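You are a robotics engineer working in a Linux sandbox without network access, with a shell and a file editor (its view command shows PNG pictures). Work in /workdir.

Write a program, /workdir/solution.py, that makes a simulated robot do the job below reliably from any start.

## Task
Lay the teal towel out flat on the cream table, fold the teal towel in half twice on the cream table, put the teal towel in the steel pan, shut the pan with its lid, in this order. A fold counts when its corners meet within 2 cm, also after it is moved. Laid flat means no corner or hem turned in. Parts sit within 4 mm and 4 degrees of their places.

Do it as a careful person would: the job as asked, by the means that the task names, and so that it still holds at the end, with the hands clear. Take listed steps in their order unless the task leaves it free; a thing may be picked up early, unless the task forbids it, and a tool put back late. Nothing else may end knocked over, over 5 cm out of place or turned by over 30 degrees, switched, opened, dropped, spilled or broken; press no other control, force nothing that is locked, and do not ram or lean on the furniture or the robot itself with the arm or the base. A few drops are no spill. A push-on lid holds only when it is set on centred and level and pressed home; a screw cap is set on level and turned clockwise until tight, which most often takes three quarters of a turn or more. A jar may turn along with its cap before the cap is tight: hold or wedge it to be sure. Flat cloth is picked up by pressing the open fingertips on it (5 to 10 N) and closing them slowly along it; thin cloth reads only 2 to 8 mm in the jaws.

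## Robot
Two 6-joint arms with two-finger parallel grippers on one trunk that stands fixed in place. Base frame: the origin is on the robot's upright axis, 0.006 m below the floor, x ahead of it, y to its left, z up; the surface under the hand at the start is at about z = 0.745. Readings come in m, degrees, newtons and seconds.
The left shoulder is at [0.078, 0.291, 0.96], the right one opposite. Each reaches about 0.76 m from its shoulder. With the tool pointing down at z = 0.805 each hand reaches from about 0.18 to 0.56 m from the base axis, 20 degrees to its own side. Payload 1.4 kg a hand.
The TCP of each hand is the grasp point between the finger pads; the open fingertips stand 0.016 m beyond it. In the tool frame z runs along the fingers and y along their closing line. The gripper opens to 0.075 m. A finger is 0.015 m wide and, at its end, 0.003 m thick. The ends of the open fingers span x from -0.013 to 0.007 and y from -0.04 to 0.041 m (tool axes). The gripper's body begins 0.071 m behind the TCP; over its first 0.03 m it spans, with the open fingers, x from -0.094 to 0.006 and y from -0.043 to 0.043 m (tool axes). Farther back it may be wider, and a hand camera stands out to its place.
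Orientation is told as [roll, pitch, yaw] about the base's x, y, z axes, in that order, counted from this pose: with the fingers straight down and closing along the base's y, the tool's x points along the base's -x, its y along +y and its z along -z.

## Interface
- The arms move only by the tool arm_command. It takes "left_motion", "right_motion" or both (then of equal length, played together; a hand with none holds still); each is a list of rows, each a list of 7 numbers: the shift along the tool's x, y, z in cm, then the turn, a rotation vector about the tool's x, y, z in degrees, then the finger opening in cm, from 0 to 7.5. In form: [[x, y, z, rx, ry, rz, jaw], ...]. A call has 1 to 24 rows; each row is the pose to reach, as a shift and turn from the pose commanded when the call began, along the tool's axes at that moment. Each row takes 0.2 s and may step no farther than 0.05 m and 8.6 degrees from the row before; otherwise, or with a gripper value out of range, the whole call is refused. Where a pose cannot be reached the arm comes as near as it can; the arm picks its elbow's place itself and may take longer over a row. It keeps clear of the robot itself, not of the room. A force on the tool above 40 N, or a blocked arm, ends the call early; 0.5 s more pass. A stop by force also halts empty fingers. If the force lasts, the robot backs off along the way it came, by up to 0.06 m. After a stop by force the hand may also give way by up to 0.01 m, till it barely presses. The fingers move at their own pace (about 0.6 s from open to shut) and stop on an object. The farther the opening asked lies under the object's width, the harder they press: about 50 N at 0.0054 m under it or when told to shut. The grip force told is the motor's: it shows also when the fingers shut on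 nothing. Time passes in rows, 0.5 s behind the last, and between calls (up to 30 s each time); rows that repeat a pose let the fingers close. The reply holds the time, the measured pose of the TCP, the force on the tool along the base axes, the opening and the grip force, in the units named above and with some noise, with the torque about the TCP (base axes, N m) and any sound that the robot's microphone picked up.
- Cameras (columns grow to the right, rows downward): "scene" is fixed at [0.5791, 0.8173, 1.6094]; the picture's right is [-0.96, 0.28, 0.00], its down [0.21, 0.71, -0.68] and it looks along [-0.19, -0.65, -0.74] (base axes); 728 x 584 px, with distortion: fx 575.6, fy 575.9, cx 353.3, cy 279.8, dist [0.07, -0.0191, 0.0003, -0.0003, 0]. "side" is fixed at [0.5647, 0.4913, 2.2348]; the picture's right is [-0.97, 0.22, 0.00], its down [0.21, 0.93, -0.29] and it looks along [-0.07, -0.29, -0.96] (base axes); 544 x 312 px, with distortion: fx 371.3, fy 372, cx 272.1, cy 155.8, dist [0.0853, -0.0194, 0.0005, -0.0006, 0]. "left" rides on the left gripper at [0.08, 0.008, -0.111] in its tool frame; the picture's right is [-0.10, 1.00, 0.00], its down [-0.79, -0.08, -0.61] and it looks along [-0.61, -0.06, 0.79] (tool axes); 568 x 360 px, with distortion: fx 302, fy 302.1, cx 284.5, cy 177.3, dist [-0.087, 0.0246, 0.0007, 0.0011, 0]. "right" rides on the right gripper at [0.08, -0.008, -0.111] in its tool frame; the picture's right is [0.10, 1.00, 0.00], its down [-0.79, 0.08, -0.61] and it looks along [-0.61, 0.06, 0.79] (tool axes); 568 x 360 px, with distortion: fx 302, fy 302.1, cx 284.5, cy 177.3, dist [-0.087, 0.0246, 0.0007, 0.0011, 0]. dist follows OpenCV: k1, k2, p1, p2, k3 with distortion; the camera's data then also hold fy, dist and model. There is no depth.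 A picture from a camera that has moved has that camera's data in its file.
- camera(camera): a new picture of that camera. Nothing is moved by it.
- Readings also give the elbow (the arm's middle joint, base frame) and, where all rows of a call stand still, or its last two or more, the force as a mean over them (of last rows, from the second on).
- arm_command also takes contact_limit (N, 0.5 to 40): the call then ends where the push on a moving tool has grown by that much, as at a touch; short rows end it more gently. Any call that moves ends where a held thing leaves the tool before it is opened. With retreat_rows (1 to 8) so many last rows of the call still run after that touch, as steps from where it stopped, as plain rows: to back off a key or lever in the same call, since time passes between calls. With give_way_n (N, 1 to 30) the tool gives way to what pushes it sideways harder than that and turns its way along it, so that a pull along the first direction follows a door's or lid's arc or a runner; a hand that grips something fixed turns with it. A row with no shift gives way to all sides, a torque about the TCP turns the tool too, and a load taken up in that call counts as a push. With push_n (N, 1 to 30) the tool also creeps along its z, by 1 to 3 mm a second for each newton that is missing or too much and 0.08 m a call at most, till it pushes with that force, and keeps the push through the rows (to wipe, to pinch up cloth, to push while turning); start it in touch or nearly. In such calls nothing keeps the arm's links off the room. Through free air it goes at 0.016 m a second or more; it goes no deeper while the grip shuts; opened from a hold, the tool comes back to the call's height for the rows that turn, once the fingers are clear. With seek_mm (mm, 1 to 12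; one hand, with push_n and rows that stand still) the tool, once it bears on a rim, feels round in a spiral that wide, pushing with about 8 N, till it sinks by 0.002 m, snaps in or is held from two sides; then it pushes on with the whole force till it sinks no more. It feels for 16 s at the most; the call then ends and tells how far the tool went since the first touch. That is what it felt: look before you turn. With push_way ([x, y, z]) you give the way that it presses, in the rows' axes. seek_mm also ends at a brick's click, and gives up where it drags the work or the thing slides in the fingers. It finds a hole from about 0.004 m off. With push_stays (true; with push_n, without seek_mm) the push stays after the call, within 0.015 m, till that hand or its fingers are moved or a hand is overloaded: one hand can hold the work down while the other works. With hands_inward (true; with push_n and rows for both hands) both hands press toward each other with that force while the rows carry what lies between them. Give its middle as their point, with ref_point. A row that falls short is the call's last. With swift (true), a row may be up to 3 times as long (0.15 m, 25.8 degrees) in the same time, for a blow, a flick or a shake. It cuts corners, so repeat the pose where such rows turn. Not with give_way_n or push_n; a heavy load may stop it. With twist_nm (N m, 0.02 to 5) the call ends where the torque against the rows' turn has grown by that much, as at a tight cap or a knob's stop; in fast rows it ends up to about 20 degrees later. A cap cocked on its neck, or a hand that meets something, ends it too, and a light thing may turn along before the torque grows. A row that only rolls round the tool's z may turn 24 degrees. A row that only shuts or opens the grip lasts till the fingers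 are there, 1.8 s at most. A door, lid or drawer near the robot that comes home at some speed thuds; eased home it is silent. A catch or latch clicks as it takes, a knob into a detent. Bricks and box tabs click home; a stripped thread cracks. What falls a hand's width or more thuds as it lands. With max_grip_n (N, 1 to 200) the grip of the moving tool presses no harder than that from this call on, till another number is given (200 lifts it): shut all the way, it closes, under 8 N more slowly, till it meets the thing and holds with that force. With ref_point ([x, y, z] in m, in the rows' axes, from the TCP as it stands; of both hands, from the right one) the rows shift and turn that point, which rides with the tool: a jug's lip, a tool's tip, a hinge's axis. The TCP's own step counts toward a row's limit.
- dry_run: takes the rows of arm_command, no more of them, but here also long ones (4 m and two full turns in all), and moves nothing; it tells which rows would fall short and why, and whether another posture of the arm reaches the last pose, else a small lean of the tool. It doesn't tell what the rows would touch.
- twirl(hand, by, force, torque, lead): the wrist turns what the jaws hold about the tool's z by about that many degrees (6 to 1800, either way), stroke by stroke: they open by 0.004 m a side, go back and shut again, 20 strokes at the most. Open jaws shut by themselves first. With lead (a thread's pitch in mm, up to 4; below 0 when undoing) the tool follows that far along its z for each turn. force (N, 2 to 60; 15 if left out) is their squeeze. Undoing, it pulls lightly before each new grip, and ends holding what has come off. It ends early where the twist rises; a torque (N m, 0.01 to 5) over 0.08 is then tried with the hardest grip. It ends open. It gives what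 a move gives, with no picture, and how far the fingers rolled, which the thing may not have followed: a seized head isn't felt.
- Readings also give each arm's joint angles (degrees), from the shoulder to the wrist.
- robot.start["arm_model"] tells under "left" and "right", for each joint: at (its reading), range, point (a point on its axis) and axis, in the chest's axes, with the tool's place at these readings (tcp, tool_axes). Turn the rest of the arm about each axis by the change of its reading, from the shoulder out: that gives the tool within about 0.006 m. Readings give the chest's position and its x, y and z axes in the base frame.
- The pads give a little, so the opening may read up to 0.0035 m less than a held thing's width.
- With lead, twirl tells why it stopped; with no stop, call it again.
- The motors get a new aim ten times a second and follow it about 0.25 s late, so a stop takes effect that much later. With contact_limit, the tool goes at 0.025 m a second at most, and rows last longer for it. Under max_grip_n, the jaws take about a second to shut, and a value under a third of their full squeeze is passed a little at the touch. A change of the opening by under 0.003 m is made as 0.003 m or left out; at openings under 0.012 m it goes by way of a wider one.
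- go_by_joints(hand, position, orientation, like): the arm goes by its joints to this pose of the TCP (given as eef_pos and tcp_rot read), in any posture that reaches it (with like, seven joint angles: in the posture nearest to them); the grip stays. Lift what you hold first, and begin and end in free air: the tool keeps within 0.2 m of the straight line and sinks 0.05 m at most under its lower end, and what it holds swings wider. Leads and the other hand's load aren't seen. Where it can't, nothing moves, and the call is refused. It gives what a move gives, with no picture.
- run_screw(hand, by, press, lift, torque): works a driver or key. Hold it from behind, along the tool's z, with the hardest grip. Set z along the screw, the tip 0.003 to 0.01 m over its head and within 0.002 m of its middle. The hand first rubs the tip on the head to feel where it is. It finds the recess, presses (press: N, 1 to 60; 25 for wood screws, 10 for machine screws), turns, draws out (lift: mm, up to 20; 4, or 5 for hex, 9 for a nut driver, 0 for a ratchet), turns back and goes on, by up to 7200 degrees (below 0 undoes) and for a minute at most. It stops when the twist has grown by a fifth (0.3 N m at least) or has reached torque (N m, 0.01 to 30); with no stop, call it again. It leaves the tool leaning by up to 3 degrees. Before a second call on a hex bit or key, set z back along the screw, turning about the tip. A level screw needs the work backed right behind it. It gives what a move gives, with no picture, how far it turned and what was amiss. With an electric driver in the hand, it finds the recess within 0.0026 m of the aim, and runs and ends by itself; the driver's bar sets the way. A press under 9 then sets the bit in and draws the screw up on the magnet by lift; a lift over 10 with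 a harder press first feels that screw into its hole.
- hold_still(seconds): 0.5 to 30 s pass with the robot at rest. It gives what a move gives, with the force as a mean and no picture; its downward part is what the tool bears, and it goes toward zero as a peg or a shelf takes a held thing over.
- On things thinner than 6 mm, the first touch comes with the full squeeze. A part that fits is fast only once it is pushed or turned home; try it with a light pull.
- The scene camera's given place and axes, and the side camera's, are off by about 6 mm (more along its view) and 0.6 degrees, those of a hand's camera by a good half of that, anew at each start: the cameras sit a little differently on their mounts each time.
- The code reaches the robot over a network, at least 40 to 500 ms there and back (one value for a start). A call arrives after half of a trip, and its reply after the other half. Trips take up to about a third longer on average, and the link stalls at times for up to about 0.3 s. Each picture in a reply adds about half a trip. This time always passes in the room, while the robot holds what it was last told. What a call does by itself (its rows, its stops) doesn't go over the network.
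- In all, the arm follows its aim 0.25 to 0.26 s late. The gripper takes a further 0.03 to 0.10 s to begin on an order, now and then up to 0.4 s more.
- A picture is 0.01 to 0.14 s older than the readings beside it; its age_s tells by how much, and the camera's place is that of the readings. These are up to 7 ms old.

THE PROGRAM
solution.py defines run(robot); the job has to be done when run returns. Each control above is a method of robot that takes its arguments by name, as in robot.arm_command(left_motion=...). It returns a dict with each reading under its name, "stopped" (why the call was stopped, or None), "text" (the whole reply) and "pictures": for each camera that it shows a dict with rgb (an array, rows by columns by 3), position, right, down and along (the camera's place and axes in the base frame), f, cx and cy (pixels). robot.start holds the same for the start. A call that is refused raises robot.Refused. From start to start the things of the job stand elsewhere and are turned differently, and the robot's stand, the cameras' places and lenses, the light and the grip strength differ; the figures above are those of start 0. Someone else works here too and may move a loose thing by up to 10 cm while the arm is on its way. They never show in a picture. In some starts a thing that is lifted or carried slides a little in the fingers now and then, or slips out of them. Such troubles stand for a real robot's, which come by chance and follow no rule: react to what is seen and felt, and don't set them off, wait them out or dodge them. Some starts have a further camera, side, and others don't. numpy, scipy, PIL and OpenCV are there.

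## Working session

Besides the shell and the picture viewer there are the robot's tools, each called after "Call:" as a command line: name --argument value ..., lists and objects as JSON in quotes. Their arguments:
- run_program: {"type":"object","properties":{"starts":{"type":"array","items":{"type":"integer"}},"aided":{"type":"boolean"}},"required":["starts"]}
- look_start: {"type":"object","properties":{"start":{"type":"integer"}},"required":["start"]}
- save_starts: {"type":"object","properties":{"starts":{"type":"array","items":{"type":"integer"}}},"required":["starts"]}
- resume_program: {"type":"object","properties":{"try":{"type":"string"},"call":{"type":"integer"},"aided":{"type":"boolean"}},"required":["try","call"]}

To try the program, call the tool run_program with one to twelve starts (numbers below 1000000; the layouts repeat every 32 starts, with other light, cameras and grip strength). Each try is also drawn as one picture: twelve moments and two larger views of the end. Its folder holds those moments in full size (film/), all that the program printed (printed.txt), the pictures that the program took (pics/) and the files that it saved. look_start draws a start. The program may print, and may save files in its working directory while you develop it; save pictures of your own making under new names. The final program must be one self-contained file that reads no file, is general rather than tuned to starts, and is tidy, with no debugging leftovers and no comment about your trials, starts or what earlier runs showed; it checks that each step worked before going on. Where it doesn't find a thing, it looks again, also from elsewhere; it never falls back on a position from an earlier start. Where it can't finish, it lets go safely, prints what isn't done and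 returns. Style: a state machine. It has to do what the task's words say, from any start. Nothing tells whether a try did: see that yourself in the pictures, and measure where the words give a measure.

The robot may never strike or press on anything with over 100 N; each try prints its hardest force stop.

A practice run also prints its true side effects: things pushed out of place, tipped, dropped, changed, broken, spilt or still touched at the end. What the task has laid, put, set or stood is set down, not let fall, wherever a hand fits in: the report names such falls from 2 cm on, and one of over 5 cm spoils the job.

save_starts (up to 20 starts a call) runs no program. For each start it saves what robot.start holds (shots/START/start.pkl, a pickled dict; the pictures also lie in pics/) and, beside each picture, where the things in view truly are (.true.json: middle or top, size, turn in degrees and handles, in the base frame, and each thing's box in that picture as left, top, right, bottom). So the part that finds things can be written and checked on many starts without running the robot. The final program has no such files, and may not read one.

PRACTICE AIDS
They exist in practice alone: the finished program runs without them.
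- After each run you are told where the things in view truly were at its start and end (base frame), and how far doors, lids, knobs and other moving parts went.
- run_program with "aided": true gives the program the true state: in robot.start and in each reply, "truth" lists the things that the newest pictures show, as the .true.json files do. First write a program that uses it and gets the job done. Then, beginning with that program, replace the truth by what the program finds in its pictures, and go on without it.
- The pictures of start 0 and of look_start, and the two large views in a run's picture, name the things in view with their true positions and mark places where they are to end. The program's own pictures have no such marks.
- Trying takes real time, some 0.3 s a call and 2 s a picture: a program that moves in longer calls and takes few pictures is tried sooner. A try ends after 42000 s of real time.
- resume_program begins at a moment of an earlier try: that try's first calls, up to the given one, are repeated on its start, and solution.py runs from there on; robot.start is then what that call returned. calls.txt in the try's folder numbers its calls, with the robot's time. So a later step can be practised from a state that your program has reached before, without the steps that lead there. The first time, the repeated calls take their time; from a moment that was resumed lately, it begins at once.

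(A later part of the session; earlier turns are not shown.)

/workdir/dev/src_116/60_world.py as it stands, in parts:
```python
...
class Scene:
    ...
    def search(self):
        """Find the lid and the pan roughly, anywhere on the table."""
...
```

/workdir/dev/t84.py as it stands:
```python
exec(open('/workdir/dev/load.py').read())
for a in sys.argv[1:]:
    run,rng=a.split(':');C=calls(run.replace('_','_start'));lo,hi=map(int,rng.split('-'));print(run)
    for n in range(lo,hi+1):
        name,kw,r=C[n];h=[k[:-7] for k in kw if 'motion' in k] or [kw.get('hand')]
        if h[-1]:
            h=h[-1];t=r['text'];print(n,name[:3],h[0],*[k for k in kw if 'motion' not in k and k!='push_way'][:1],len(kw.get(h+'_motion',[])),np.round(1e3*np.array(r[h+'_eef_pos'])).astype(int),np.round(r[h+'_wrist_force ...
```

Call:
run_program --starts '[73,205,212,85,89,88,90,91,92,93,94,95]' --aided true

```text
start 73: the program ran to its end; ended at 1703 s after 864 calls; force stops 1, the hardest at 60 N; side effects: towel lid is still touched; picture: runs/118_start73/film.png
truly, at the start (base frame, m): teal towel middle [0.303, -0.24, 0.761], its own corners [[0.405, -0.224, 0.742], [0.269, -0.318, 0.742], [0.343, -0.305, 0.775], [0.249, -0.098, 0.742]], 25% lying open; cream table top [0.392, -0.294, 0.739], turned -138.0 degrees; steel pan top [0.095, -0.549, 0.743], turned -156.0 degrees; steel pan middle [0.095, -0.549, 0.769], turned -156.0 degrees; clear pan lid middle [0.614, 0.031, 0.759], turned 129.0 degrees
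truly, at the end (base frame, m): teal towel middle [0.084, -0.556, 0.756], its own corners [[0.035, -0.649, 0.768], [0.045, -0.68, 0.746], [0.047, -0.674, 0.755], [0.04, -0.67, 0.755]], 26% lying open; cream table top [0.392, -0.294, 0.739], turned -138.0 degrees; steel pan top [0.095, -0.549, 0.743], turned -156.0 degrees; steel pan middle [0.095, -0.549, 0.769], turned -156.0 degrees; clear pan lid middle [0.261, -0.201, 0.824], turned -18.0 degrees

start 205: the program ran to its end; ended at 1768 s after 994 calls; force stops 0; side effects: none; picture: runs/118_start205/film.png
truly, at the start (base frame, m): teal towel middle [0.353, 0.217, 0.761], its own corners [[0.412, 0.307, 0.744], [0.4, 0.16, 0.749], [0.417, 0.211, 0.787], [0.212, 0.268, 0.741]], 26% lying open; cream table top [0.456, 0.194, 0.738], turned -58.0 degrees; steel pan top [0.645, -0.089, 0.742], turned 147.0 degrees; steel pan middle [0.645, -0.089, 0.768], turned 147.0 degrees; clear pan lid middle [0.207, 0.462, 0.758], turned 24.0 degrees
truly, at the end (base frame, m): teal towel middle [0.456, 0.241, 0.742], its own corners [[0.588, 0.034, 0.768], [0.61, 0.463, 0.746], [0.319, 0.463, 0.758], [0.314, 0.017, 0.741]], 99% lying open; cream table top [0.456, 0.194, 0.738], turned -58.0 degrees; steel pan top [0.646, -0.089, 0.742], turned 147.0 degrees; steel pan middle [0.646, -0.089, 0.768], turned 147.0 degrees; clear pan lid middle [0.206, 0.461, 0.758], turned 23.0 degrees

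start 212: the program ran to its end; ended at 1709 s after 1060 calls; force stops 0; side effects: none; picture: runs/118_start212/film.png
truly, at the start (base frame, m): teal towel middle [0.309, -0.219, 0.769], its own corners [[0.416, -0.206, 0.753], [0.279, -0.295, 0.75], [0.337, -0.26, 0.806], [0.258, -0.082, 0.75]], 26% lying open; cream table top [0.395, -0.279, 0.747], turned -121.0 degrees; steel pan top [0.246, -0.555, 0.751], turned 136.0 degrees; steel pan middle [0.246, -0.555, 0.777], turned 136.0 degrees; clear pan lid middle [0.519, 0.065, 0.767], turned 121.0 degrees
truly, at the end (base frame, m): teal towel middle [0.309, -0.219, 0.769], its own corners [[0.416, -0.206, 0.753], [0.279, -0.295, 0.75], [0.337, -0.26, 0.806], [0.258, -0.082, 0.75]], 26% lying open; cream table top [0.395, -0.279, 0.747], turned -121.0 degrees; steel pan top [0.246, -0.555, 0.751], turned 136.0 degrees; steel pan middle [0.246, -0.555, 0.777], turned 136.0 degrees; clear pan lid middle [0.519, 0.065, 0.767], turned 121.0 degrees

start 85: the program ran to its end; ended at 1375 s after 777 calls; force stops 1, the hardest at 40 N; side effects: face towel on the floor; picture: runs/118_start85/film.png
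truly, at the start (base frame, m): teal towel middle [0.375, -0.329, 0.76], its own corners [[0.482, -0.347, 0.743], [0.324, -0.393, 0.741], [0.391, -0.377, 0.796], [0.366, -0.183, 0.741]], 26% lying open; cream table top [0.44, -0.412, 0.738], turned -138.0 degrees; steel pan top [0.119, -0.654, 0.742], turned 73.0 degrees; steel pan middle [0.119, -0.654, 0.768], turned 73.0 degrees; clear pan lid middle [0.648, -0.107, 0.758], turned 59.0 degrees
truly, at the end (base frame, m): teal towel middle [0.349, 0.094, 0.015], its own corners [[0.334, 0.042, 0.0], [0.2, 0.12, 0.006], [0.368, -0.064, 0.001], [0.543, 0.172, 0.001]], 36% lying open; cream table top [0.44, -0.412, 0.738], turned -138.0 degrees; steel pan top [0.119, -0.654, 0.742], turned 73.0 degrees; steel pan middle [0.119, -0.654, 0.768], turned 73.0 degrees; clear pan lid middle [0.629, 0.082, 0.758], turned 41.0 degrees

start 89: the program ran to its end; ended at 1709 s after 842 calls; force stops 0; side effects: none; picture: runs/118_start89/film.png
truly, at the start (base frame, m): teal towel middle [0.34, 0.313, 0.772], its own corners [[0.427, 0.368, 0.754], [0.335, 0.225, 0.752], [0.412, 0.258, 0.767], [0.233, 0.418, 0.752]], 25% lying open; cream table top [0.473, 0.337, 0.749], turned -76.0 degrees; steel pan top [0.468, -0.051, 0.753], turned -113.0 degrees; steel pan middle [0.468, -0.051, 0.779], turned -113.0 degrees; clear pan lid middle [0.347, 0.722, 0.769], turned -178.0 degrees
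truly, at the end (base frame, m): teal towel middle [0.358, 0.356, 0.753], its own corners [[0.521, 0.152, 0.752], [0.418, 0.541, 0.752], [0.207, 0.575, 0.756], [0.225, 0.131, 0.752]], 92% lying open; cream table top [0.473, 0.337, 0.749], turned -76.0 degrees; steel pan top [0.468, -0.051, 0.753], turned -113.0 degrees; steel pan middle [0.468, -0.051, 0.779], turned -113.0 degrees; clear pan lid middle [0.161, 0.784, 0.769], turned 106.0 degrees

start 88: the program ran to its end; ended at 1294 s after 753 calls; force stops 0; side effects: none; picture: runs/118_start88/film.png
truly, at the start (base frame, m): teal towel middle [0.437, -0.075, 0.755], its own corners [[0.529, -0.014, 0.741], [0.459, -0.146, 0.746], [0.478, -0.098, 0.777], [0.329, 0.025, 0.737]], 27% lying open; cream table top [0.542, -0.101, 0.734], turned -96.0 degrees; steel pan top [0.54, -0.413, 0.738], turned 85.0 degrees; steel pan middle [0.54, -0.413, 0.764], turned 85.0 degrees; clear pan lid middle [0.543, 0.237, 0.754], turned 129.0 degrees
truly, at the end (base frame, m): teal towel middle [0.541, -0.416, 0.75], its own corners [[0.419, -0.47, 0.751], [0.428, -0.476, 0.746], [0.433, -0.473, 0.741], [0.428, -0.467, 0.76]], 26% lying open; cream table top [0.542, -0.101, 0.734], turned -96.0 degrees; steel pan top [0.536, -0.42, 0.738], turned 86.0 degrees; steel pan middle [0.536, -0.42, 0.764], turned 86.0 degrees; clear pan lid middle [0.536, -0.419, 0.806], turned 86.0 degrees

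start 90: the program ran to its end; ended at 1001 s after 555 calls; force stops 0; side effects: none; picture: runs/118_start90/film.png
truly, at the start (base frame, m): teal towel middle [0.387, -0.038, 0.755], its own corners [[0.438, 0.053, 0.737], [0.427, -0.109, 0.736], [0.454, -0.046, 0.784], [0.241, 0.007, 0.737]], 26% lying open; cream table top [0.527, -0.069, 0.734], turned -89.0 degrees; steel pan top [0.502, -0.488, 0.738], turned 124.0 degrees; steel pan middle [0.502, -0.488, 0.764], turned 124.0 degrees; clear pan lid middle [0.529, 0.396, 0.754], turned -90.0 degrees
truly, at the end (base frame, m): teal towel middle [0.512, -0.485, 0.751], its own corners [[0.638, -0.481, 0.747], [0.643, -0.482, 0.753], [0.636, -0.483, 0.761], [0.634, -0.49, 0.741]], 26% lying open; cream table top [0.527, -0.069, 0.734], turned -89.0 degrees; steel pan top [0.504, -0.49, 0.738], turned 123.0 degrees; steel pan middle [0.504, -0.49, 0.764], turned 123.0 degrees; clear pan lid middle [0.505, -0.489, 0.806], turned -57.0 degrees

start 91: the program ran to its end; ended at 1654 s after 821 calls; force stops 0; side effects: none; picture: runs/118_start91/film.png
truly, at the start (base frame, m): teal towel middle [0.54, 0.102, 0.761], its own corners [[0.628, 0.17, 0.746], [0.554, 0.024, 0.743], [0.562, 0.088, 0.806], [0.425, 0.194, 0.743]], 29% lying open; cream table top [0.622, 0.024, 0.74], turned -99.0 degrees; steel pan top [0.422, -0.379, 0.744], turned 180.0 degrees; steel pan middle [0.422, -0.379, 0.77], turned 180.0 degrees; clear pan lid middle [0.605, 0.461, 0.76], turned 82.0 degrees
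truly, at the end (base frame, m): teal towel middle [0.431, -0.404, 0.758], its own corners [[0.359, -0.29, 0.747], [0.484, -0.499, 0.782], [0.357, -0.272, 0.757], [0.36, -0.277, 0.751]], 26% lying open; cream table top [0.622, 0.024, 0.74], turned -99.0 degrees; steel pan top [0.422, -0.379, 0.744], turned 180.0 degrees; steel pan middle [0.422, -0.379, 0.77], turned 180.0 degrees; clear pan lid middle [0.514, 0.526, 0.76], turned 82.0 degrees

start 92: the program ran to its end; ended at 1988 s after 1224 calls; force stops 0; side effects: none; picture: runs/118_start92/film.png
truly, at the start (base frame, m): teal towel middle [0.503, -0.155, 0.758], its own corners [[0.528, -0.057, 0.738], [0.555, -0.218, 0.737], [0.587, -0.143, 0.752], [0.351, -0.141, 0.737]], 24% lying open; cream table top [0.54, -0.094, 0.734], turned -77.0 degrees; steel pan top [0.465, -0.462, 0.738], turned -168.0 degrees; steel pan middle [0.465, -0.462, 0.764], turned -168.0 degrees; clear pan lid middle [0.396, 0.231, 0.754], turned -32.0 degrees
truly, at the end (base frame, m): teal towel middle [0.421, -0.041, 0.737], its own corners [[0.266, -0.262, 0.737], [0.275, 0.183, 0.737], [0.568, 0.178, 0.737], [0.562, -0.261, 0.738]], 100% lying open; cream table top [0.54, -0.094, 0.734], turned -77.0 degrees; steel pan top [0.381, -0.513, 0.738], turned -168.0 degrees; steel pan middle [0.381, -0.513, 0.764], turned -168.0 degrees; clear pan lid middle [0.477, 0.421, 0.754], turned -76.0 degrees

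start 93: the program ran to its end; ended at 1718 s after 938 calls; force stops 0; side effects: none; picture: runs/118_start93/film.png
truly, at the start (base frame, m): teal towel middle [0.411, 0.074, 0.77], its own corners [[0.483, 0.155, 0.753], [0.438, -0.003, 0.751], [0.459, 0.062, 0.806], [0.282, 0.145, 0.751]], 26% lying open; cream table top [0.515, 0.085, 0.748], turned -80.0 degrees; steel pan top [0.474, -0.284, 0.752], turned -167.0 degrees; steel pan middle [0.474, -0.284, 0.778], turned -167.0 degrees; clear pan lid middle [0.326, 0.4, 0.768], turned -79.0 degrees
truly, at the end (base frame, m): teal towel middle [0.404, 0.274, 0.76], its own corners [[0.47, 0.163, 0.763], [0.467, 0.163, 0.757], [0.472, 0.165, 0.751], [0.461, 0.172, 0.769]], 27% lying open; cream table top [0.515, 0.085, 0.748], turned -80.0 degrees; steel pan top [0.474, -0.284, 0.752], turned -167.0 degrees; steel pan middle [0.474, -0.284, 0.778], turned -167.0 degrees; clear pan lid middle [0.295, 0.569, 0.768], turned -79.0 degrees

start 94: the program ran to its end; ended at 1429 s after 833 calls; force stops 2, the hardest at 40 N; side effects: none; picture: runs/118_start94/film.png
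truly, at the start (base frame, m): teal towel middle [0.418, 0.011, 0.757], its own corners [[0.469, 0.109, 0.742], [0.446, -0.055, 0.739], [0.439, 0.0, 0.802], [0.273, 0.053, 0.739]], 29% lying open; cream table top [0.489, 0.008, 0.736], turned -82.0 degrees; steel pan top [0.514, -0.405, 0.74], turned 2.0 degrees; steel pan middle [0.514, -0.405, 0.766], turned 2.0 degrees; clear pan lid middle [0.4, 0.404, 0.756], turned -43.0 degrees
truly, at the end (base frame, m): teal towel middle [0.524, -0.404, 0.753], its own corners [[0.46, -0.292, 0.754], [0.459, -0.305, 0.75], [0.458, -0.294, 0.743], [0.462, -0.299, 0.761]], 25% lying open; cream table top [0.489, 0.008, 0.736], turned -82.0 degrees; steel pan top [0.516, -0.402, 0.74], turned 3.0 degrees; steel pan middle [0.516, -0.402, 0.766], turned 3.0 degrees; clear pan lid middle [0.517, -0.401, 0.808], turned -177.0 degrees

start 95: the program ran to its end; ended at 1867 s after 931 calls; force stops 2, the hardest at 40 N; side effects: none; picture: runs/118_start95/film.png
truly, at the start (base frame, m): teal towel middle [0.463, -0.028, 0.764], its own corners [[0.561, 0.025, 0.748], [0.481, -0.107, 0.754], [0.488, -0.05, 0.804], [0.362, 0.075, 0.745]], 27% lying open; cream table top [0.491, -0.037, 0.742], turned -93.0 degrees; steel pan top [0.441, -0.39, 0.746], turned 159.0 degrees; steel pan middle [0.441, -0.39, 0.772], turned 159.0 degrees; clear pan lid middle [0.499, 0.315, 0.762], turned 145.0 degrees
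truly, at the end (base frame, m): teal towel middle [0.443, -0.397, 0.762], its own corners [[0.32, -0.462, 0.749], [0.428, -0.258, 0.759], [0.425, -0.25, 0.75], [0.424, -0.265, 0.748]], 26% lying open; cream table top [0.491, -0.037, 0.742], turned -93.0 degrees; steel pan top [0.441, -0.39, 0.746], turned 159.0 degrees; steel pan middle [0.441, -0.39, 0.772], turned 159.0 degrees; clear pan lid middle [0.342, 0.449, 0.762], turned 93.0 degrees
```

```bash
cd /workdir; python3 dev/brief.py 116
```

```text
(no output)
```

```bash
cd /workdir && mv dev/src_116 dev/src_118; python3 dev/brief.py 118 | cut -c1-1300
```

```text
73: cal cs cs I(0.25) G t t S.47 flap L@185.38 I(0.99) sm I(1.0) F1@215 I(5,-6) F2@253<1,1>o4.3<1,No>d[3,-2] I(14) cf<15n6l15c0/14> stow@297o10.4(14)(18) cp(18)<18n2l-c0/18> fetch_lid !346:grasp free_lid fetch_lid shut_pan@356 !374:guide free_lid !399:guide free_lid fetch_lid !434:search free_lid fetch_lid !469:search free_lid fetch_lid !504:search free_lid fetch_lid !539:search free_lid fetch_lid !574:search free_lid fetch_lid !609:search free_lid fetch_lid shut_pan@646 !661:grasp free_lid fetch_lid shut_pan@680 !705:search free_lid fetch_lid shut_pan@723 !742:grasp free_lid fetch_lid shut_pan@761 !769:look_from_above free_lid fetch_lid shut_pan@789 !814:search free_lid fetch_lid !848:search free_lid
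85: cal cs !39:guide cs cs I(0.26) G t !96:grip_pose cs I(0.27) G t !139:grip_pose cs I(0.32) G t t !257:pinch_tip cs I(0.36) G !291:corner cs I(0.36) G !324:__init__ cs I(0.36) G !402:pinch_tip cs I(0.36) G !435:__init__ cs I(0.36) G !469:corner cs I(0.36) G !549:pinch_tip cs I(0.36) G !582:__init__ cs I(0.36) G !616:corner cs I(0.36) G !680:corner cs I(0.36) G !714:corner cs I(0.36) G !747:__init__ cs I(0.36)
88: cal cs cs I(0.27) G t t S.45 h t S.40 h t S.43 h t S.45 !252:stretch cs I(0.33) G t t S.38 h t S.49 flap L@393.38 I(1.0) F1@409 I(-2,-13) F2@444<14,3> unf L@485.37 I(1.0) F1@501 I(7,-4) F2@538<2,2>o3.9<7,9>d[3,3] I(19) cf<19n8l9c0/19> stow@585 drag(18) I(18) cf<19n10l9c0/18> stow@608o14.6(16)(13) cp(13)<13n5l-c0/13> fetch_lid fetch_lid shut_pan@664 check_lid [0, 1, 42] 0.0 tilt 0 GAP 14
89: cal cs !38:guide cs !56:grasp cs cs I(0.25) G t t S.48 flap !167:grip_pose cs I(0.32) G t t S.49 flap L@311.35 I(0.92) sm !326:grip_pose cs I(0.92) sm !341:grip_pose cs I(0.92) sm !356:grip_pose cs I(0.92) sm !371:grip_pose cs I(0.92) sm !386:grip_pose cs I(0.92) sm !401:grip_pose cs I(0.92) sm !416:grip_pose cs I(0.92) sm !431:grip_pose cs I(0.92) sm !446:grip_pose cs I(0.92) sm !461:grip_pose cs I(0.92) sm !476:grip_pose cs I(0.92) sm !491:grip_pose cs I(0.92) sm !506:grip_pose cs I(0.92) sm !521:grip_pose cs I(0.92) sm !536:grip_pose cs I(0.92) sm !551:grip_pose cs I(0.92) sm !566:grip_pose cs I(0.92) sm !581:grip_pose cs I(0.92) sm !596:grip_pose cs I(0.92) sm !611:grip_pose cs I(0.92) sm !626:grip_pose cs I(0.92) sm !641:grip_pose cs I(0.92) sm !656:grip_pose cs I(0.92) sm !671:grip_pose cs I(0.92) sm !686:grip_pose cs I(0.92) sm !701:grip_pose cs I(0.92) sm !716:grip_pose cs I(0.92) sm !731:grip_pose cs I(0.92) sm !746:grip_pose cs I(0.92) sm !761:grip_pose cs I(0.92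) sm !776:grip_pose cs I(0.92) sm !791:grip_pose cs I(0.92) sm !806:grip_pose cs I(0.92) sm !821:grip_pose cs I(0.92) sm !836:grip_pose
90: cal cs cs I(0.26) G t t !101:guide cs I(0.43) G t t S.50 flap L@211.35 I(0.99) F1@226 I(-6,-9) F2@261<9,0>o4.3<7,4>d[2,-6] I(17) cf<13n4l19c0/17> stow@308o8.6(9) !328:stow I(16) cf<12n5l0c0/16> stow@350o8.6(7) !369:stow I(11) cf<13n5l4c0/11> stow@391o12.5(9)(13) cp(13)<10n1l-c0/13> fetch_lid fetch_lid shut_pan@446 check_lid [1, 1, 42] 0.0 tilt 0 GAP 12
91: cal cs cs I(0.29) G t t S.47 flap L@152.38 I(0.99) sm I(1.0) F1@179 I(-14,-11) F2@216<8,0>o4.2<10,1>d[2,-2] I(16) cf<16n10l0c0/16> stow@264 drag(16) I(16) cf<16n8l4c0/16> stow@288o10.4(12)(23) cp(23)<22n12l-c0/23> I(23) G t t !403:guide cs I(0.18) G t t S.35 h t S.46 flap L@545.38 I(1.0) F1@561 I(-13,-4) F2@598<15,3> unf L@642.38 I(1.0) F1@658 I(11,4) F2@697<13,11>o4.2<1,7>d[0,3] I(0.27) cf<13n1l5c0/191> stow@744 drag(191) I(0.27) cf<3n0l10c0/191> stow@767o13.7(176)(260) cp(0.26) I(0.26)
92: cal cs cs I(0.24) G t t S.48 flap L@162.35 I(0.91) sm I(0.93) hem L@225.34 I(0.96) sm I(0.99) hem L@273.37 I(1.0) hem L@329.37 I(1.0) G t S.42 h t S.43 h t S.52 flap L@501.37 I(1.0) sm I(1.0) hem L@565.38 I(1.0) hem L@604.37 I(1.0) F1@620 I(-16,-7) F2@656<15,1> unf L@686.39 I(1.0) hem L@725.38 I(1.0) F1@741 I(-13,5) F2@776<14,1> unf L@807.39 I(1.0) sm I(1.0) hem L@858.38 I(1.0) F1@874 I(-23,-4) F2@909<22,1> unf L@941.39 I(1.0) sm I(1.0) hem L@992.37 I(1.0) F1@1008 I(-17,-10) F2@1044<16,2> unf L@1074.39 I(1.0) hem L@1113.37 I(1.0) hem L@1169.38 I(1.0) hem L@1208.37 I(1.0)
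93: cal cs cs I(0.26) G t t S.48 flap L@155.38 I(0.96) sm I(0.98) hem L@220.34 I(0.96) sm I(1.0) F1@244 I(-4,-2) F2@282<1,1>o4.1<2,2>d[3,-4] I(19) G t t S.38 h t S.42 h t t S.45 !543:stretch cs I(0.32) G t t S.42 h t S.46 flap L@705.39 I(0.83) hem L@744.39 I(0.83) hem L@798.38 I(1.0) sm I(1.0) hem L@854.38 I(1.0) F1@873 I(-6,10) F2@911<2,10>o4.2<4,No>d[4,-7]
94: cal cs cs I(0.29) G t t S.47 flap L@163.37 I(0.99) sm I(1.0) F1@189 I(8,-12) F2@225<11,1>o4.4Jo4.6<2,No>d[1,-3] I(23) cf<19n11l-c0/23> stow@277 drag(23) I(23) cf<17n11l20c0/23> I(23) G t t S.41 h t S.45 h t S.51 flap L@485.38 I(1.0) sm I(1.0) hem L@566.39 I(0.99) F1@584 I(-11,-10) F2@620<9,1>o4.4<7,No>d[3,-5] I(17) cf<18n8l14c0/17> stow@663 drag(18) I(18) cf<17n10l2c0/18> stow@687o9.9(18)(13) cp(13)<9n3l-c0/13> fetch_lid fetch_lid shut_pan@744 check_lid [1, 1, 42] 0.0 tilt 0 GAP 13
95: cal cs cs I(0.27) G t t S.47 flap L@149.35 I(0.9) sm I(0.92) hem L@195.38 I(1.0) F1@211 I(8,8) F2@247<11,8>o4.1<3,11>d[5,-1] I(12) cf<17n2l7c0/12> stow@295 drag(14) I(14) cf<12n1l6c0/14> stow@318o15.7(23)(183) cp(0.25) I(0.25) G t t S.40 h t t S.51 flap L@528.37 I(1.0) F1@544 I(-5,-15) F2@580<5,3>o4.3Jo4.3Jo4.3<13,0>d[4,-4] I(18) cf<21n8l1c0/18> I(18) G t t S.51 flap L@759.35 I(0.99) F1@773 I(-4,8) F2@809<6,2>o4.3<2,8>d[5,0] I(16) cf<15n1l9c0/16> stow@857 drag(17) I(17) cf<13n4l8c0/17> stow@880o16.9(19)(237) cp(0.26) I(0.26)
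205: cal cs !50:sink cs !62:sink cs !74:sink cs !85:sink cs !96:sink cs I(0.26) G t t S.50 flap L@203.33 I(0.56) G t t S.52 flap L@316.37 I(1.0) F1@333 !347:corner cs !363:sink cs !379:sink cs !396:sink cs !413:sink cs !430:sink cs I(0.99) sm I(1.0) F1@463 I(14,2) F2@499<2,No>o4.7<1,1>d[0,4] I(23) cf<23n1l7c0/23> I(23) G t t S.48 flap L@667.37 I(1.0) F1@684 I(-17,-4) F2@721<15,No> unf L@758.38 I(0.99) sm !778:grip_pose cs !789:sink cs !804:sink cs !818:sink cs !829:sink cs !843:sink cs I(0.99) sm !860:grip_pose cs !871:sink cs !882:sink cs !896:sink cs !910:sink cs !924:sink cs I(0.99) sm !941:grip_pose cs !952:sink cs !963:sink cs !974:sink cs !988:sink
212: cal !17:travel cal !40:travel cal !63:travel cal !86:travel cal !109:travel cal !132:travel cal !155:travel cal !178:travel cal !201:travel cal !224:travel cal !247:travel cal !270:travel cal !293:travel cal !316:travel cal !345:travel cal !368:travel cal !391:travel cal !414:travel cal !437:travel cal !460:travel cal !483:travel cal !506:travel cal !529:travel cal !552:travel cal !575:travel cal !598:travel cal !621:travel cal !650:travel cal !681:travel cal !713:travel cal !742:travel cal !768:travel cal !791:travel cal !814:travel cal !837:travel cal !860:travel cal !883:travel cal !912:travel cal !938:travel cal !967:travel cal !991:travel cal !1014:travel cal !1037:travel cal !1060:travel
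```

```bash
cd /workdir && awk '$1>=295 && $1<=345' runs/118_start95/log.txt | cut -c1-330; awk '$1>=878 && $1<=915' runs/118_start95/log.txt | cut -c1-330;echo; awk '$1>=697 && $1<=745' runs/118_start91/log.txt | cut -c1-330; cat dev/show.py
```

```text
     295 stacks [10, 10, 11] [2, 2, 2] [16, 16, 16]
     295 stack 17n2l7c0 true 12 [[-4, 0], [4, 0], [5, 5], [-2, -5]]
295 t590 STOW 
     297 locate right True 0.92 moved 5 pan err [-3, -3, 2] -0.7
297 t593 DRAG_NEAR 
     297 drag CornerGrip(hand='left', end=-1, facing=1, lean=0) [-4, -63, 0] -20
     301 off o26.3 GAP 14 [[-4, 1, 0], [3, 0, 6], [4, 6, 15], [-3, -6, 22]] [[-71, 106, 9], [79, 105, 15], [72, -116, 12], [-75, -106, 2]] 26
301 t607 INSPECT 
     305 shape [412, 132] yaw -19 area 0.034 size [153, 229] w [140, 147] l [217, 220] ang [125, 121, 101, 96] rag 8 | GAP 14 [[-4, 1, 0], [3, -1, 6], [2, -7, 15], [0, 7, 22]] at [443, 4]
305 t618 CHECK_FOLD 
     318 stacks [13, 12, 12] [2, 1, 1] [17, 17, 17]
     318 stack 12n1l6c0 true 14 [[-4, 0], [4, 0], [5, 6], [-2, -7]]
318 t644 STOW 
     320 locate right True 0.86 moved 5 pan err [-3, -2, 2] -0.6
     320 stow CornerGrip(hand='right', end=-1, facing=-1, lean=0) [438, -392, 744] 158 0
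     334 took o15.7 GAP 23 [[2, -1, 25], [4, 1, 35], [4, 8, 41], [-11, -9, 59]]
     340 laid 0.011
     344 off o19.3 GAP 183 [[25, -131, 5], [-9, 39, 9], [-6, 49, 16], [-10, 44, 27]] [[56, -101, 33], [-81, -87, 21], [-53, 126, 5], [65, 125, 16]] 42
344 t718 CHECK_PAN 
     880 stacks [13, 13, 14] [0, 4, 4] [17, 16, 16]
     880 stack 13n4l8c0 true 17 [[-4, 1], [4, -1], [5, 8], [7, -9]]
880 t1763 STOW 
     882 locate right True 0.85 moved 5 pan err [-3, -3, 2] -0.6
     882 stow CornerGrip(hand='right', end=-1, facing=-1, lean=0) [438, -393, 744] 158 0
     895 took o16.9 GAP 19 [[0, -1, 20], [6, -3, 25], [-1, 11, 42], [-5, -8, 50]]
     901 laid 0.0128
     905 off o18.5 GAP 237 [[-7, 50, 4], [17, -172, 5], [-2, 64, 6], [-8, 58, 15]] [[84, -108, 5], [-93, -80, 26], [-43, 131, 21], [65, 128, 6]] 46
905 t1826 CHECK_PAN 
     907 locate right True 0.79 moved 4 pan err [-4, 1, 2] -0.1
     911 shape [439, -393] yaw 161 area 0.034 size [185, 262] w [178, 110] l [226, 236] ang [91, 123, 101, 92] rag 23 | open 0.26 [[320, -462, 5], [428, -258, 15], [425, -250, 6], [424, -265, 4]]
     911 inpan [-1, 0] -3 78
911 t1834 INSPECT 

     697 shape [392, 79] yaw -7 area 0.068 size [161, 464] w [142, 146] l [454, 445] ang [120, 113, 84, 101] rag 13 | gaps [11, -9, 6] [4, -8, 6] at [[477, 302, 6], [435, -142, 3]]
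697 t1398 FOLD_AGAIN 
     703 pair 13 11 [[-6, 5], [6, -3]]
     714 took 2 0.0042 True
     714 held2 o4.2 [[32, -3, 1], [42, 5, 11]]
     721 pair 1 7 [[-2, -5], [3, 1]]
     724 fold2 left 0 -40 [480, 105] shift [0, 3] open 0.0027
     725 held2 o2.7 [[20, -150, -103], [43, 8, 1]]
727 t1457 INSPECT 
     731 shape [421, 222] yaw -8 area 0.035 size [154, 238] w [138, 149] l [223, 228] ang [121, 125, 94, 94] rag 8 | open 0.27 [[473, 105, 3], [477, 286, 36], [482, 95, 13], [478, 98, 8]]
731 t1466 CHECK_FOLD 
     744 stacks [4, 3, 2] [2, 1, 1] [20, 20, 7]
     744 stack 13n1l5c0 true 191 [[-3, -3], [3, 3], [7, 6], [-23, -183]]
744 t1492 STOW 
exec(open('/workdir/dev/load.py').read())
# usage: show.py cols w run:from-to[:cam] ...
ims=[]
for a in sys.argv[3:]:
    a=a.split(':');C=calls(a[0].replace('_','_start'))
    for part in a[1].split(','):
        lo,hi=(part.split('-')*2)[:2]
        for n in range(int(lo),min(int(hi)+1,len(C))):
            for k,v in C[n][2]['pictures'].items():
                if len(a)>2 and k[0] not in a[2]:continue
                im=cv2.imdecode(v['rgb'],1)[...,::-1]
                if k=='scene' and len(a)>2 and 'z' in a[2]:
                    p=Picture(k,dict(v,rgb=im[...,::-1]));lab,m=ndimage.label(p.towel)
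                    if m:
                        r,c=np.nonzero(lab==np.bincount(lab.ravel())[1:].argmax()+1);w=max(130,np.ptp(c)//2+15,int(np.ptp(r)*.63)+15);h=int(w*.8)
                        im=np.pad(im,((300,300),(300,300),(0,0)));y=(r.min()+r.max())//2+300;x=(c.min()+c.max())//2+300;im=im[y-h:y+h,x-w:x+w]
                if k!='scene' and len(a)>2 and 'c' in a[2]:im=im[10:270,122:447]
                ims.append((f'{a[0]} {n}',np.ascontiguousarray(im)))
mont(ims,'/workdir/dev/t.png',int(sys.argv[1]),int(sys.argv[2]))
```

```bash
cd /workdir && python3 dev/show.py 4 400 118_95:321-334,883-895:rc 118_91:722-725,728-731:lrc; python3 dev/t84.py 118_95:322-340 | cut -c1-200; grep -h "took o\|laid" runs/11[358]_*/log.txt | awk '{printf "%s %s %s %s | ", $2,$3,$4,$5} $2=="laid"{print ""}' | paste -sd' ' | sed 's/took //g;s/GAP //g;s/laid 0.0/L/g' | fold -w 220
```

```text
118_95
322 arm r 12 [427  26 856] [-8 -8 -1] [ 46  57   0  48  72  90 -69] 74.9 
324 arm r 2 [429  29 805] [1 1 1] [ 46  60   0  55  63  90 -69] 74.9 
325 arm r 1 [429  28 789] [3 3 1] [ 46  61   0  56  60  89 -69] 74.9 
326 arm r 1 [428  29 781] [0 1 0] [ 46  61   0  57  59  90 -68] 74.9 
327 arm r 1 [429  29 772] [ 0 -1  1] [ 46  62   0  57  58  90 -69] 74.9 
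328 arm r 1 [430  29 767] [-3 -2  3] [ 46  63   0  58  57  90 -69] 74.9 
329 arm r push_n 4 [430  30 764] [-3 -4  4] [ 46  63   0  58  56  90 -68] 74.9 
330 arm r max_grip_n 12 [431  31 758] [-3 -1 12] [ 46  65   0  56  57  90 -68] 19.6 
331 arm r 3 [432  32 766] [-2 -1  0] [ 46  64   0  55  58  90 -68] 16.6 
332 arm r 1 [431  30 775] [ 0  0 -2] [ 46  64   0  53  61  90 -68] 15.7 
333 arm r 1 [431  31 783] [ 0  0 -1] [ 46  63   0  53  62  89 -68] 15.7 
335 arm r 18 [ 390  104 1035] [-4 -6 -5] [ 55  42   0  38  72  91 -60] 13.7 
336 arm r 24 [ 490 -262 1044] [-7 -1 -6] [ 5 30  0 51 78 89 -7] 12.6 
337 arm r 21 [ 374 -508 1052] [ 2 -1  0] [-39  21   0  63  82  87  38] 11.0 
339 arm r 24 [ 480 -367  855] [ 7 -2 -1] [-15  38   0  82  57  88  70] 10.8 
340 arm r 10 [ 427 -284  781] [-2 -1  2] [ -4  34   0 108  34  89  65] 11.0 
o11.7 18 | o10.3 17 | o18.9 24 | L14 [[-24, -5, |  o12.5 17 | L077 [[-6, 2, |  o9.6 18 | o12.5 16 | L106 [[20, 3, |  o12.0 16 | L08 [[1, 2, |  o11.9 20 | o10.1 14 | L065 [[2, 3, |  o15.1 15 | o10.9 26 | o14.3 19 | o18.9 
18 | L156 [[-24, -10, |  o13.8 18 | L08 [[-22, -7, |  o11.0 21 | L075 [[-4, 0, |  o10.3 23 | o9.4 16 | L088 [[14, 1, |  o12.0 10 | o14.8 8 | o12.0 16 | o6.0 11 | o7.5 16 | o9.0 14 | o10.0 18 | o12.9 13 | o16.6 12 | L129 
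  |  o13.3 17 | o13.3 19 | o15.1 15 | o10.4 13 | L068   |  o8.6 13 | o10.1 14 | o9.2 16 | o9.0 11 | o12.2 9 | L103   |  o11.5 10 | L09   |  o11.2 13 | o15.0 14 | o14.7 9 | o19.2 18 | L164   |  o11.9 22 | o14.2 23 | o11.2
 22 | o12.2 20 | o12.4 23 | o12.4 16 | L079   |  o5.9 13 | o6.8 8 | o6.3 8 | o7.8 9 | o6.7 8 | o8.6 10 | o8.2 18 | o9.3 17 | o8.7 15 | o9.5 18 | o11.4 16 | L093   |  o12.0 24 | o11.5 19 | o12.3 23 | o9.0 19 | o10.0 19 | 
o14.5 23 | L095   |  o10.4 14 | L078   |  o14.6 16 | L095   |  o8.6 9 | o8.6 7 | o12.5 9 | L101   |  o10.4 12 | L064   |  o13.7 176 | L095   |  o9.9 18 | L055   |  o15.7 23 | L11   |  o16.9 19 | L128   | 
```

View /workdir/dev/t.png

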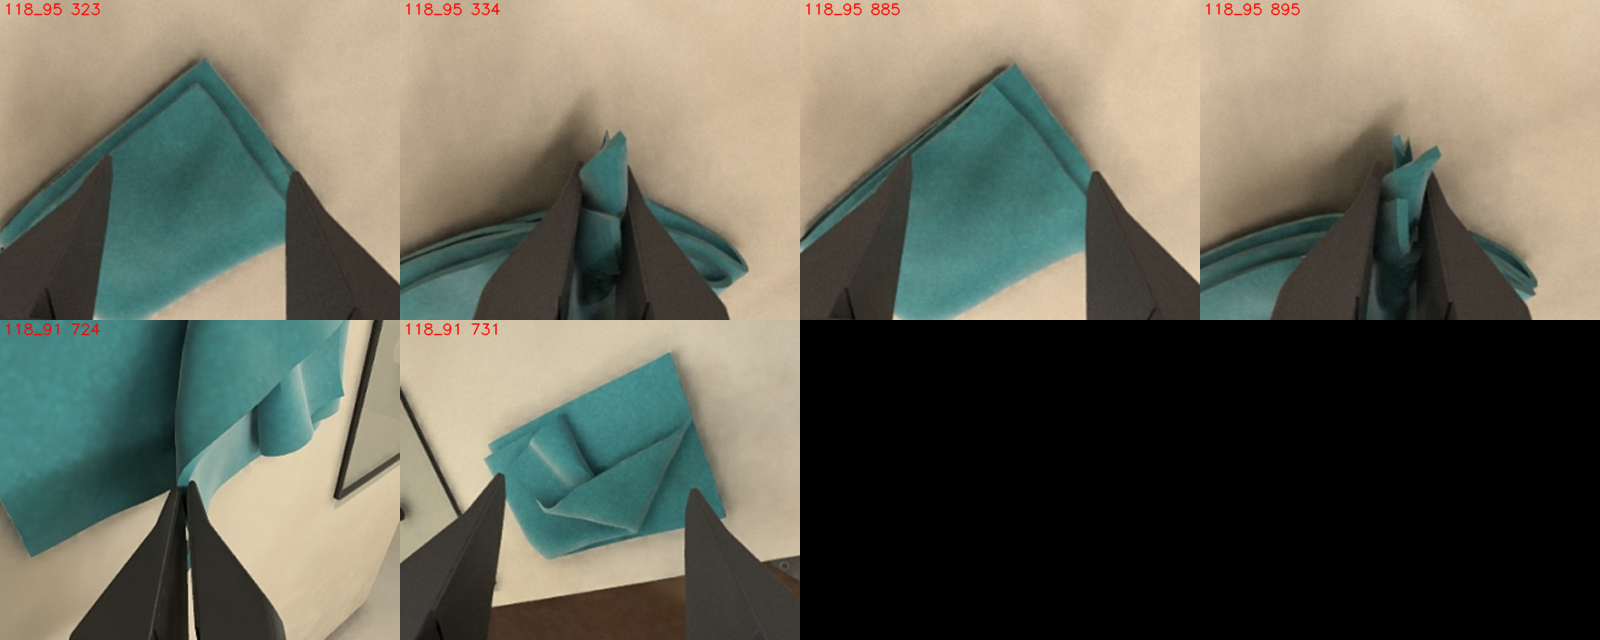

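```bash
cd /workdir && cat > dev/t107.py <<'EOF'
import glob,re,json
rows=[]
for f in sorted(glob.glob('/workdir/runs/1*/log.txt')):
    r=f.split('/')[-2]
    if int(r[:3])<106: continue
    took=None
    for l in open(f):
        if ' stow Corner' in l: g=re.search(r"facing=(-?\d), lean=(-?\d+)",l).groups()
        elif ' took o' in l and 'GAP' in l: x=l.split();took=(float(x[2][1:]),int(x[4]),json.loads(l[l.index('[['):])[0][2],x[0])
        elif ' laid ' in l: m=l.split()[2];laid=float(m[1:]) if m[0]=='o' else float(m)*1000
        elif ' off o' in l and took and 'GAP' in l: rows.append((*took[:3],round(laid,1),int(l.split()[4]),*g,r[:3]+'_'+r[9:]+'@'+took[3]));took=None
        elif 'FAILED' in l or 'INSPECT' in l: took=None
for r in sorted(rows): print(*r,end=' | ')
EOF
python3 dev/t107.py | fold -w 230
```

```text
  File "/workdir/dev/t107.py", line 11, in <module>
    elif ' off o' in l and took and 'GAP' in l: rows.append((*took[:3],round(laid,1),int(l.split()[4]),*g,r[:3]+'_'+r[9:]+'@'+took[3]));took=None
                                                                             ^^^^
NameError: name 'laid' is not defined
```

```bash
cd /workdir && sed -i 's/<106: continue/<111: continue/; s/^    took=None/    took=None;laid=0/; s/and took and/and took and laid and/; s/;took=None$/;took=None;laid=0/' dev/t107.py; python3 dev/t107.py | fold -w 230; python3 dev/show.py 5 330 118_95:341-350,906-912:rc
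```

```text
9.4 16 26 8.8 21 1 0 113_77@314 | 9.9 18 29 5.5 13 -1 -15 118_94@703 | 10.1 14 19 6.5 14 -1 -15 113_70@389 | 10.4 12 30 6.4 23 -1 -10 118_91@304 | 10.4 13 28 6.8 32 1 -10 115_81@421 | 10.4 14 16 7.8 18 1 0 118_73@312 | 11.0 21 25 
7.5 23 -1 -10 113_76@676 | 11.4 16 27 9.3 26 1 5 115_86@894 | 11.5 10 22 9.0 13 1 0 115_82@660 | 12.0 16 25 8.0 14 -1 0 113_69@373 | 12.2 9 18 10.3 29 1 0 115_82@303 | 12.4 16 23 7.9 15 -1 -15 115_84@812 | 12.5 9 29 10.1 13 1 0 11
8_90@406 | 12.5 16 28 10.6 17 1 0 113_66@591 | 12.5 17 24 7.7 18 -1 -5 113_66@290 | 13.7 176 16 9.5 260 -1 -10 118_91@783 | 13.8 18 21 8.0 12 -1 0 113_75@655 | 14.5 23 29 9.5 17 -1 -5 115_87@867 | 14.6 16 29 9.5 13 -1 0 118_88@624
 | 15.7 23 25 11.0 183 -1 0 118_95@334 | 16.6 12 31 12.9 18 -1 -15 115_80@416 | 16.9 19 20 12.8 237 -1 0 118_95@895 | 17.5 16 24 13.0 11 -1 0 114_34@207 | 18.9 18 30 15.6 16 -1 0 113_75@389 | 18.9 24 32 14.0 17 -1 0 113_65@515 | 1
9.2 18 25 16.4 12 -1 -10 115_83@408 | 
```

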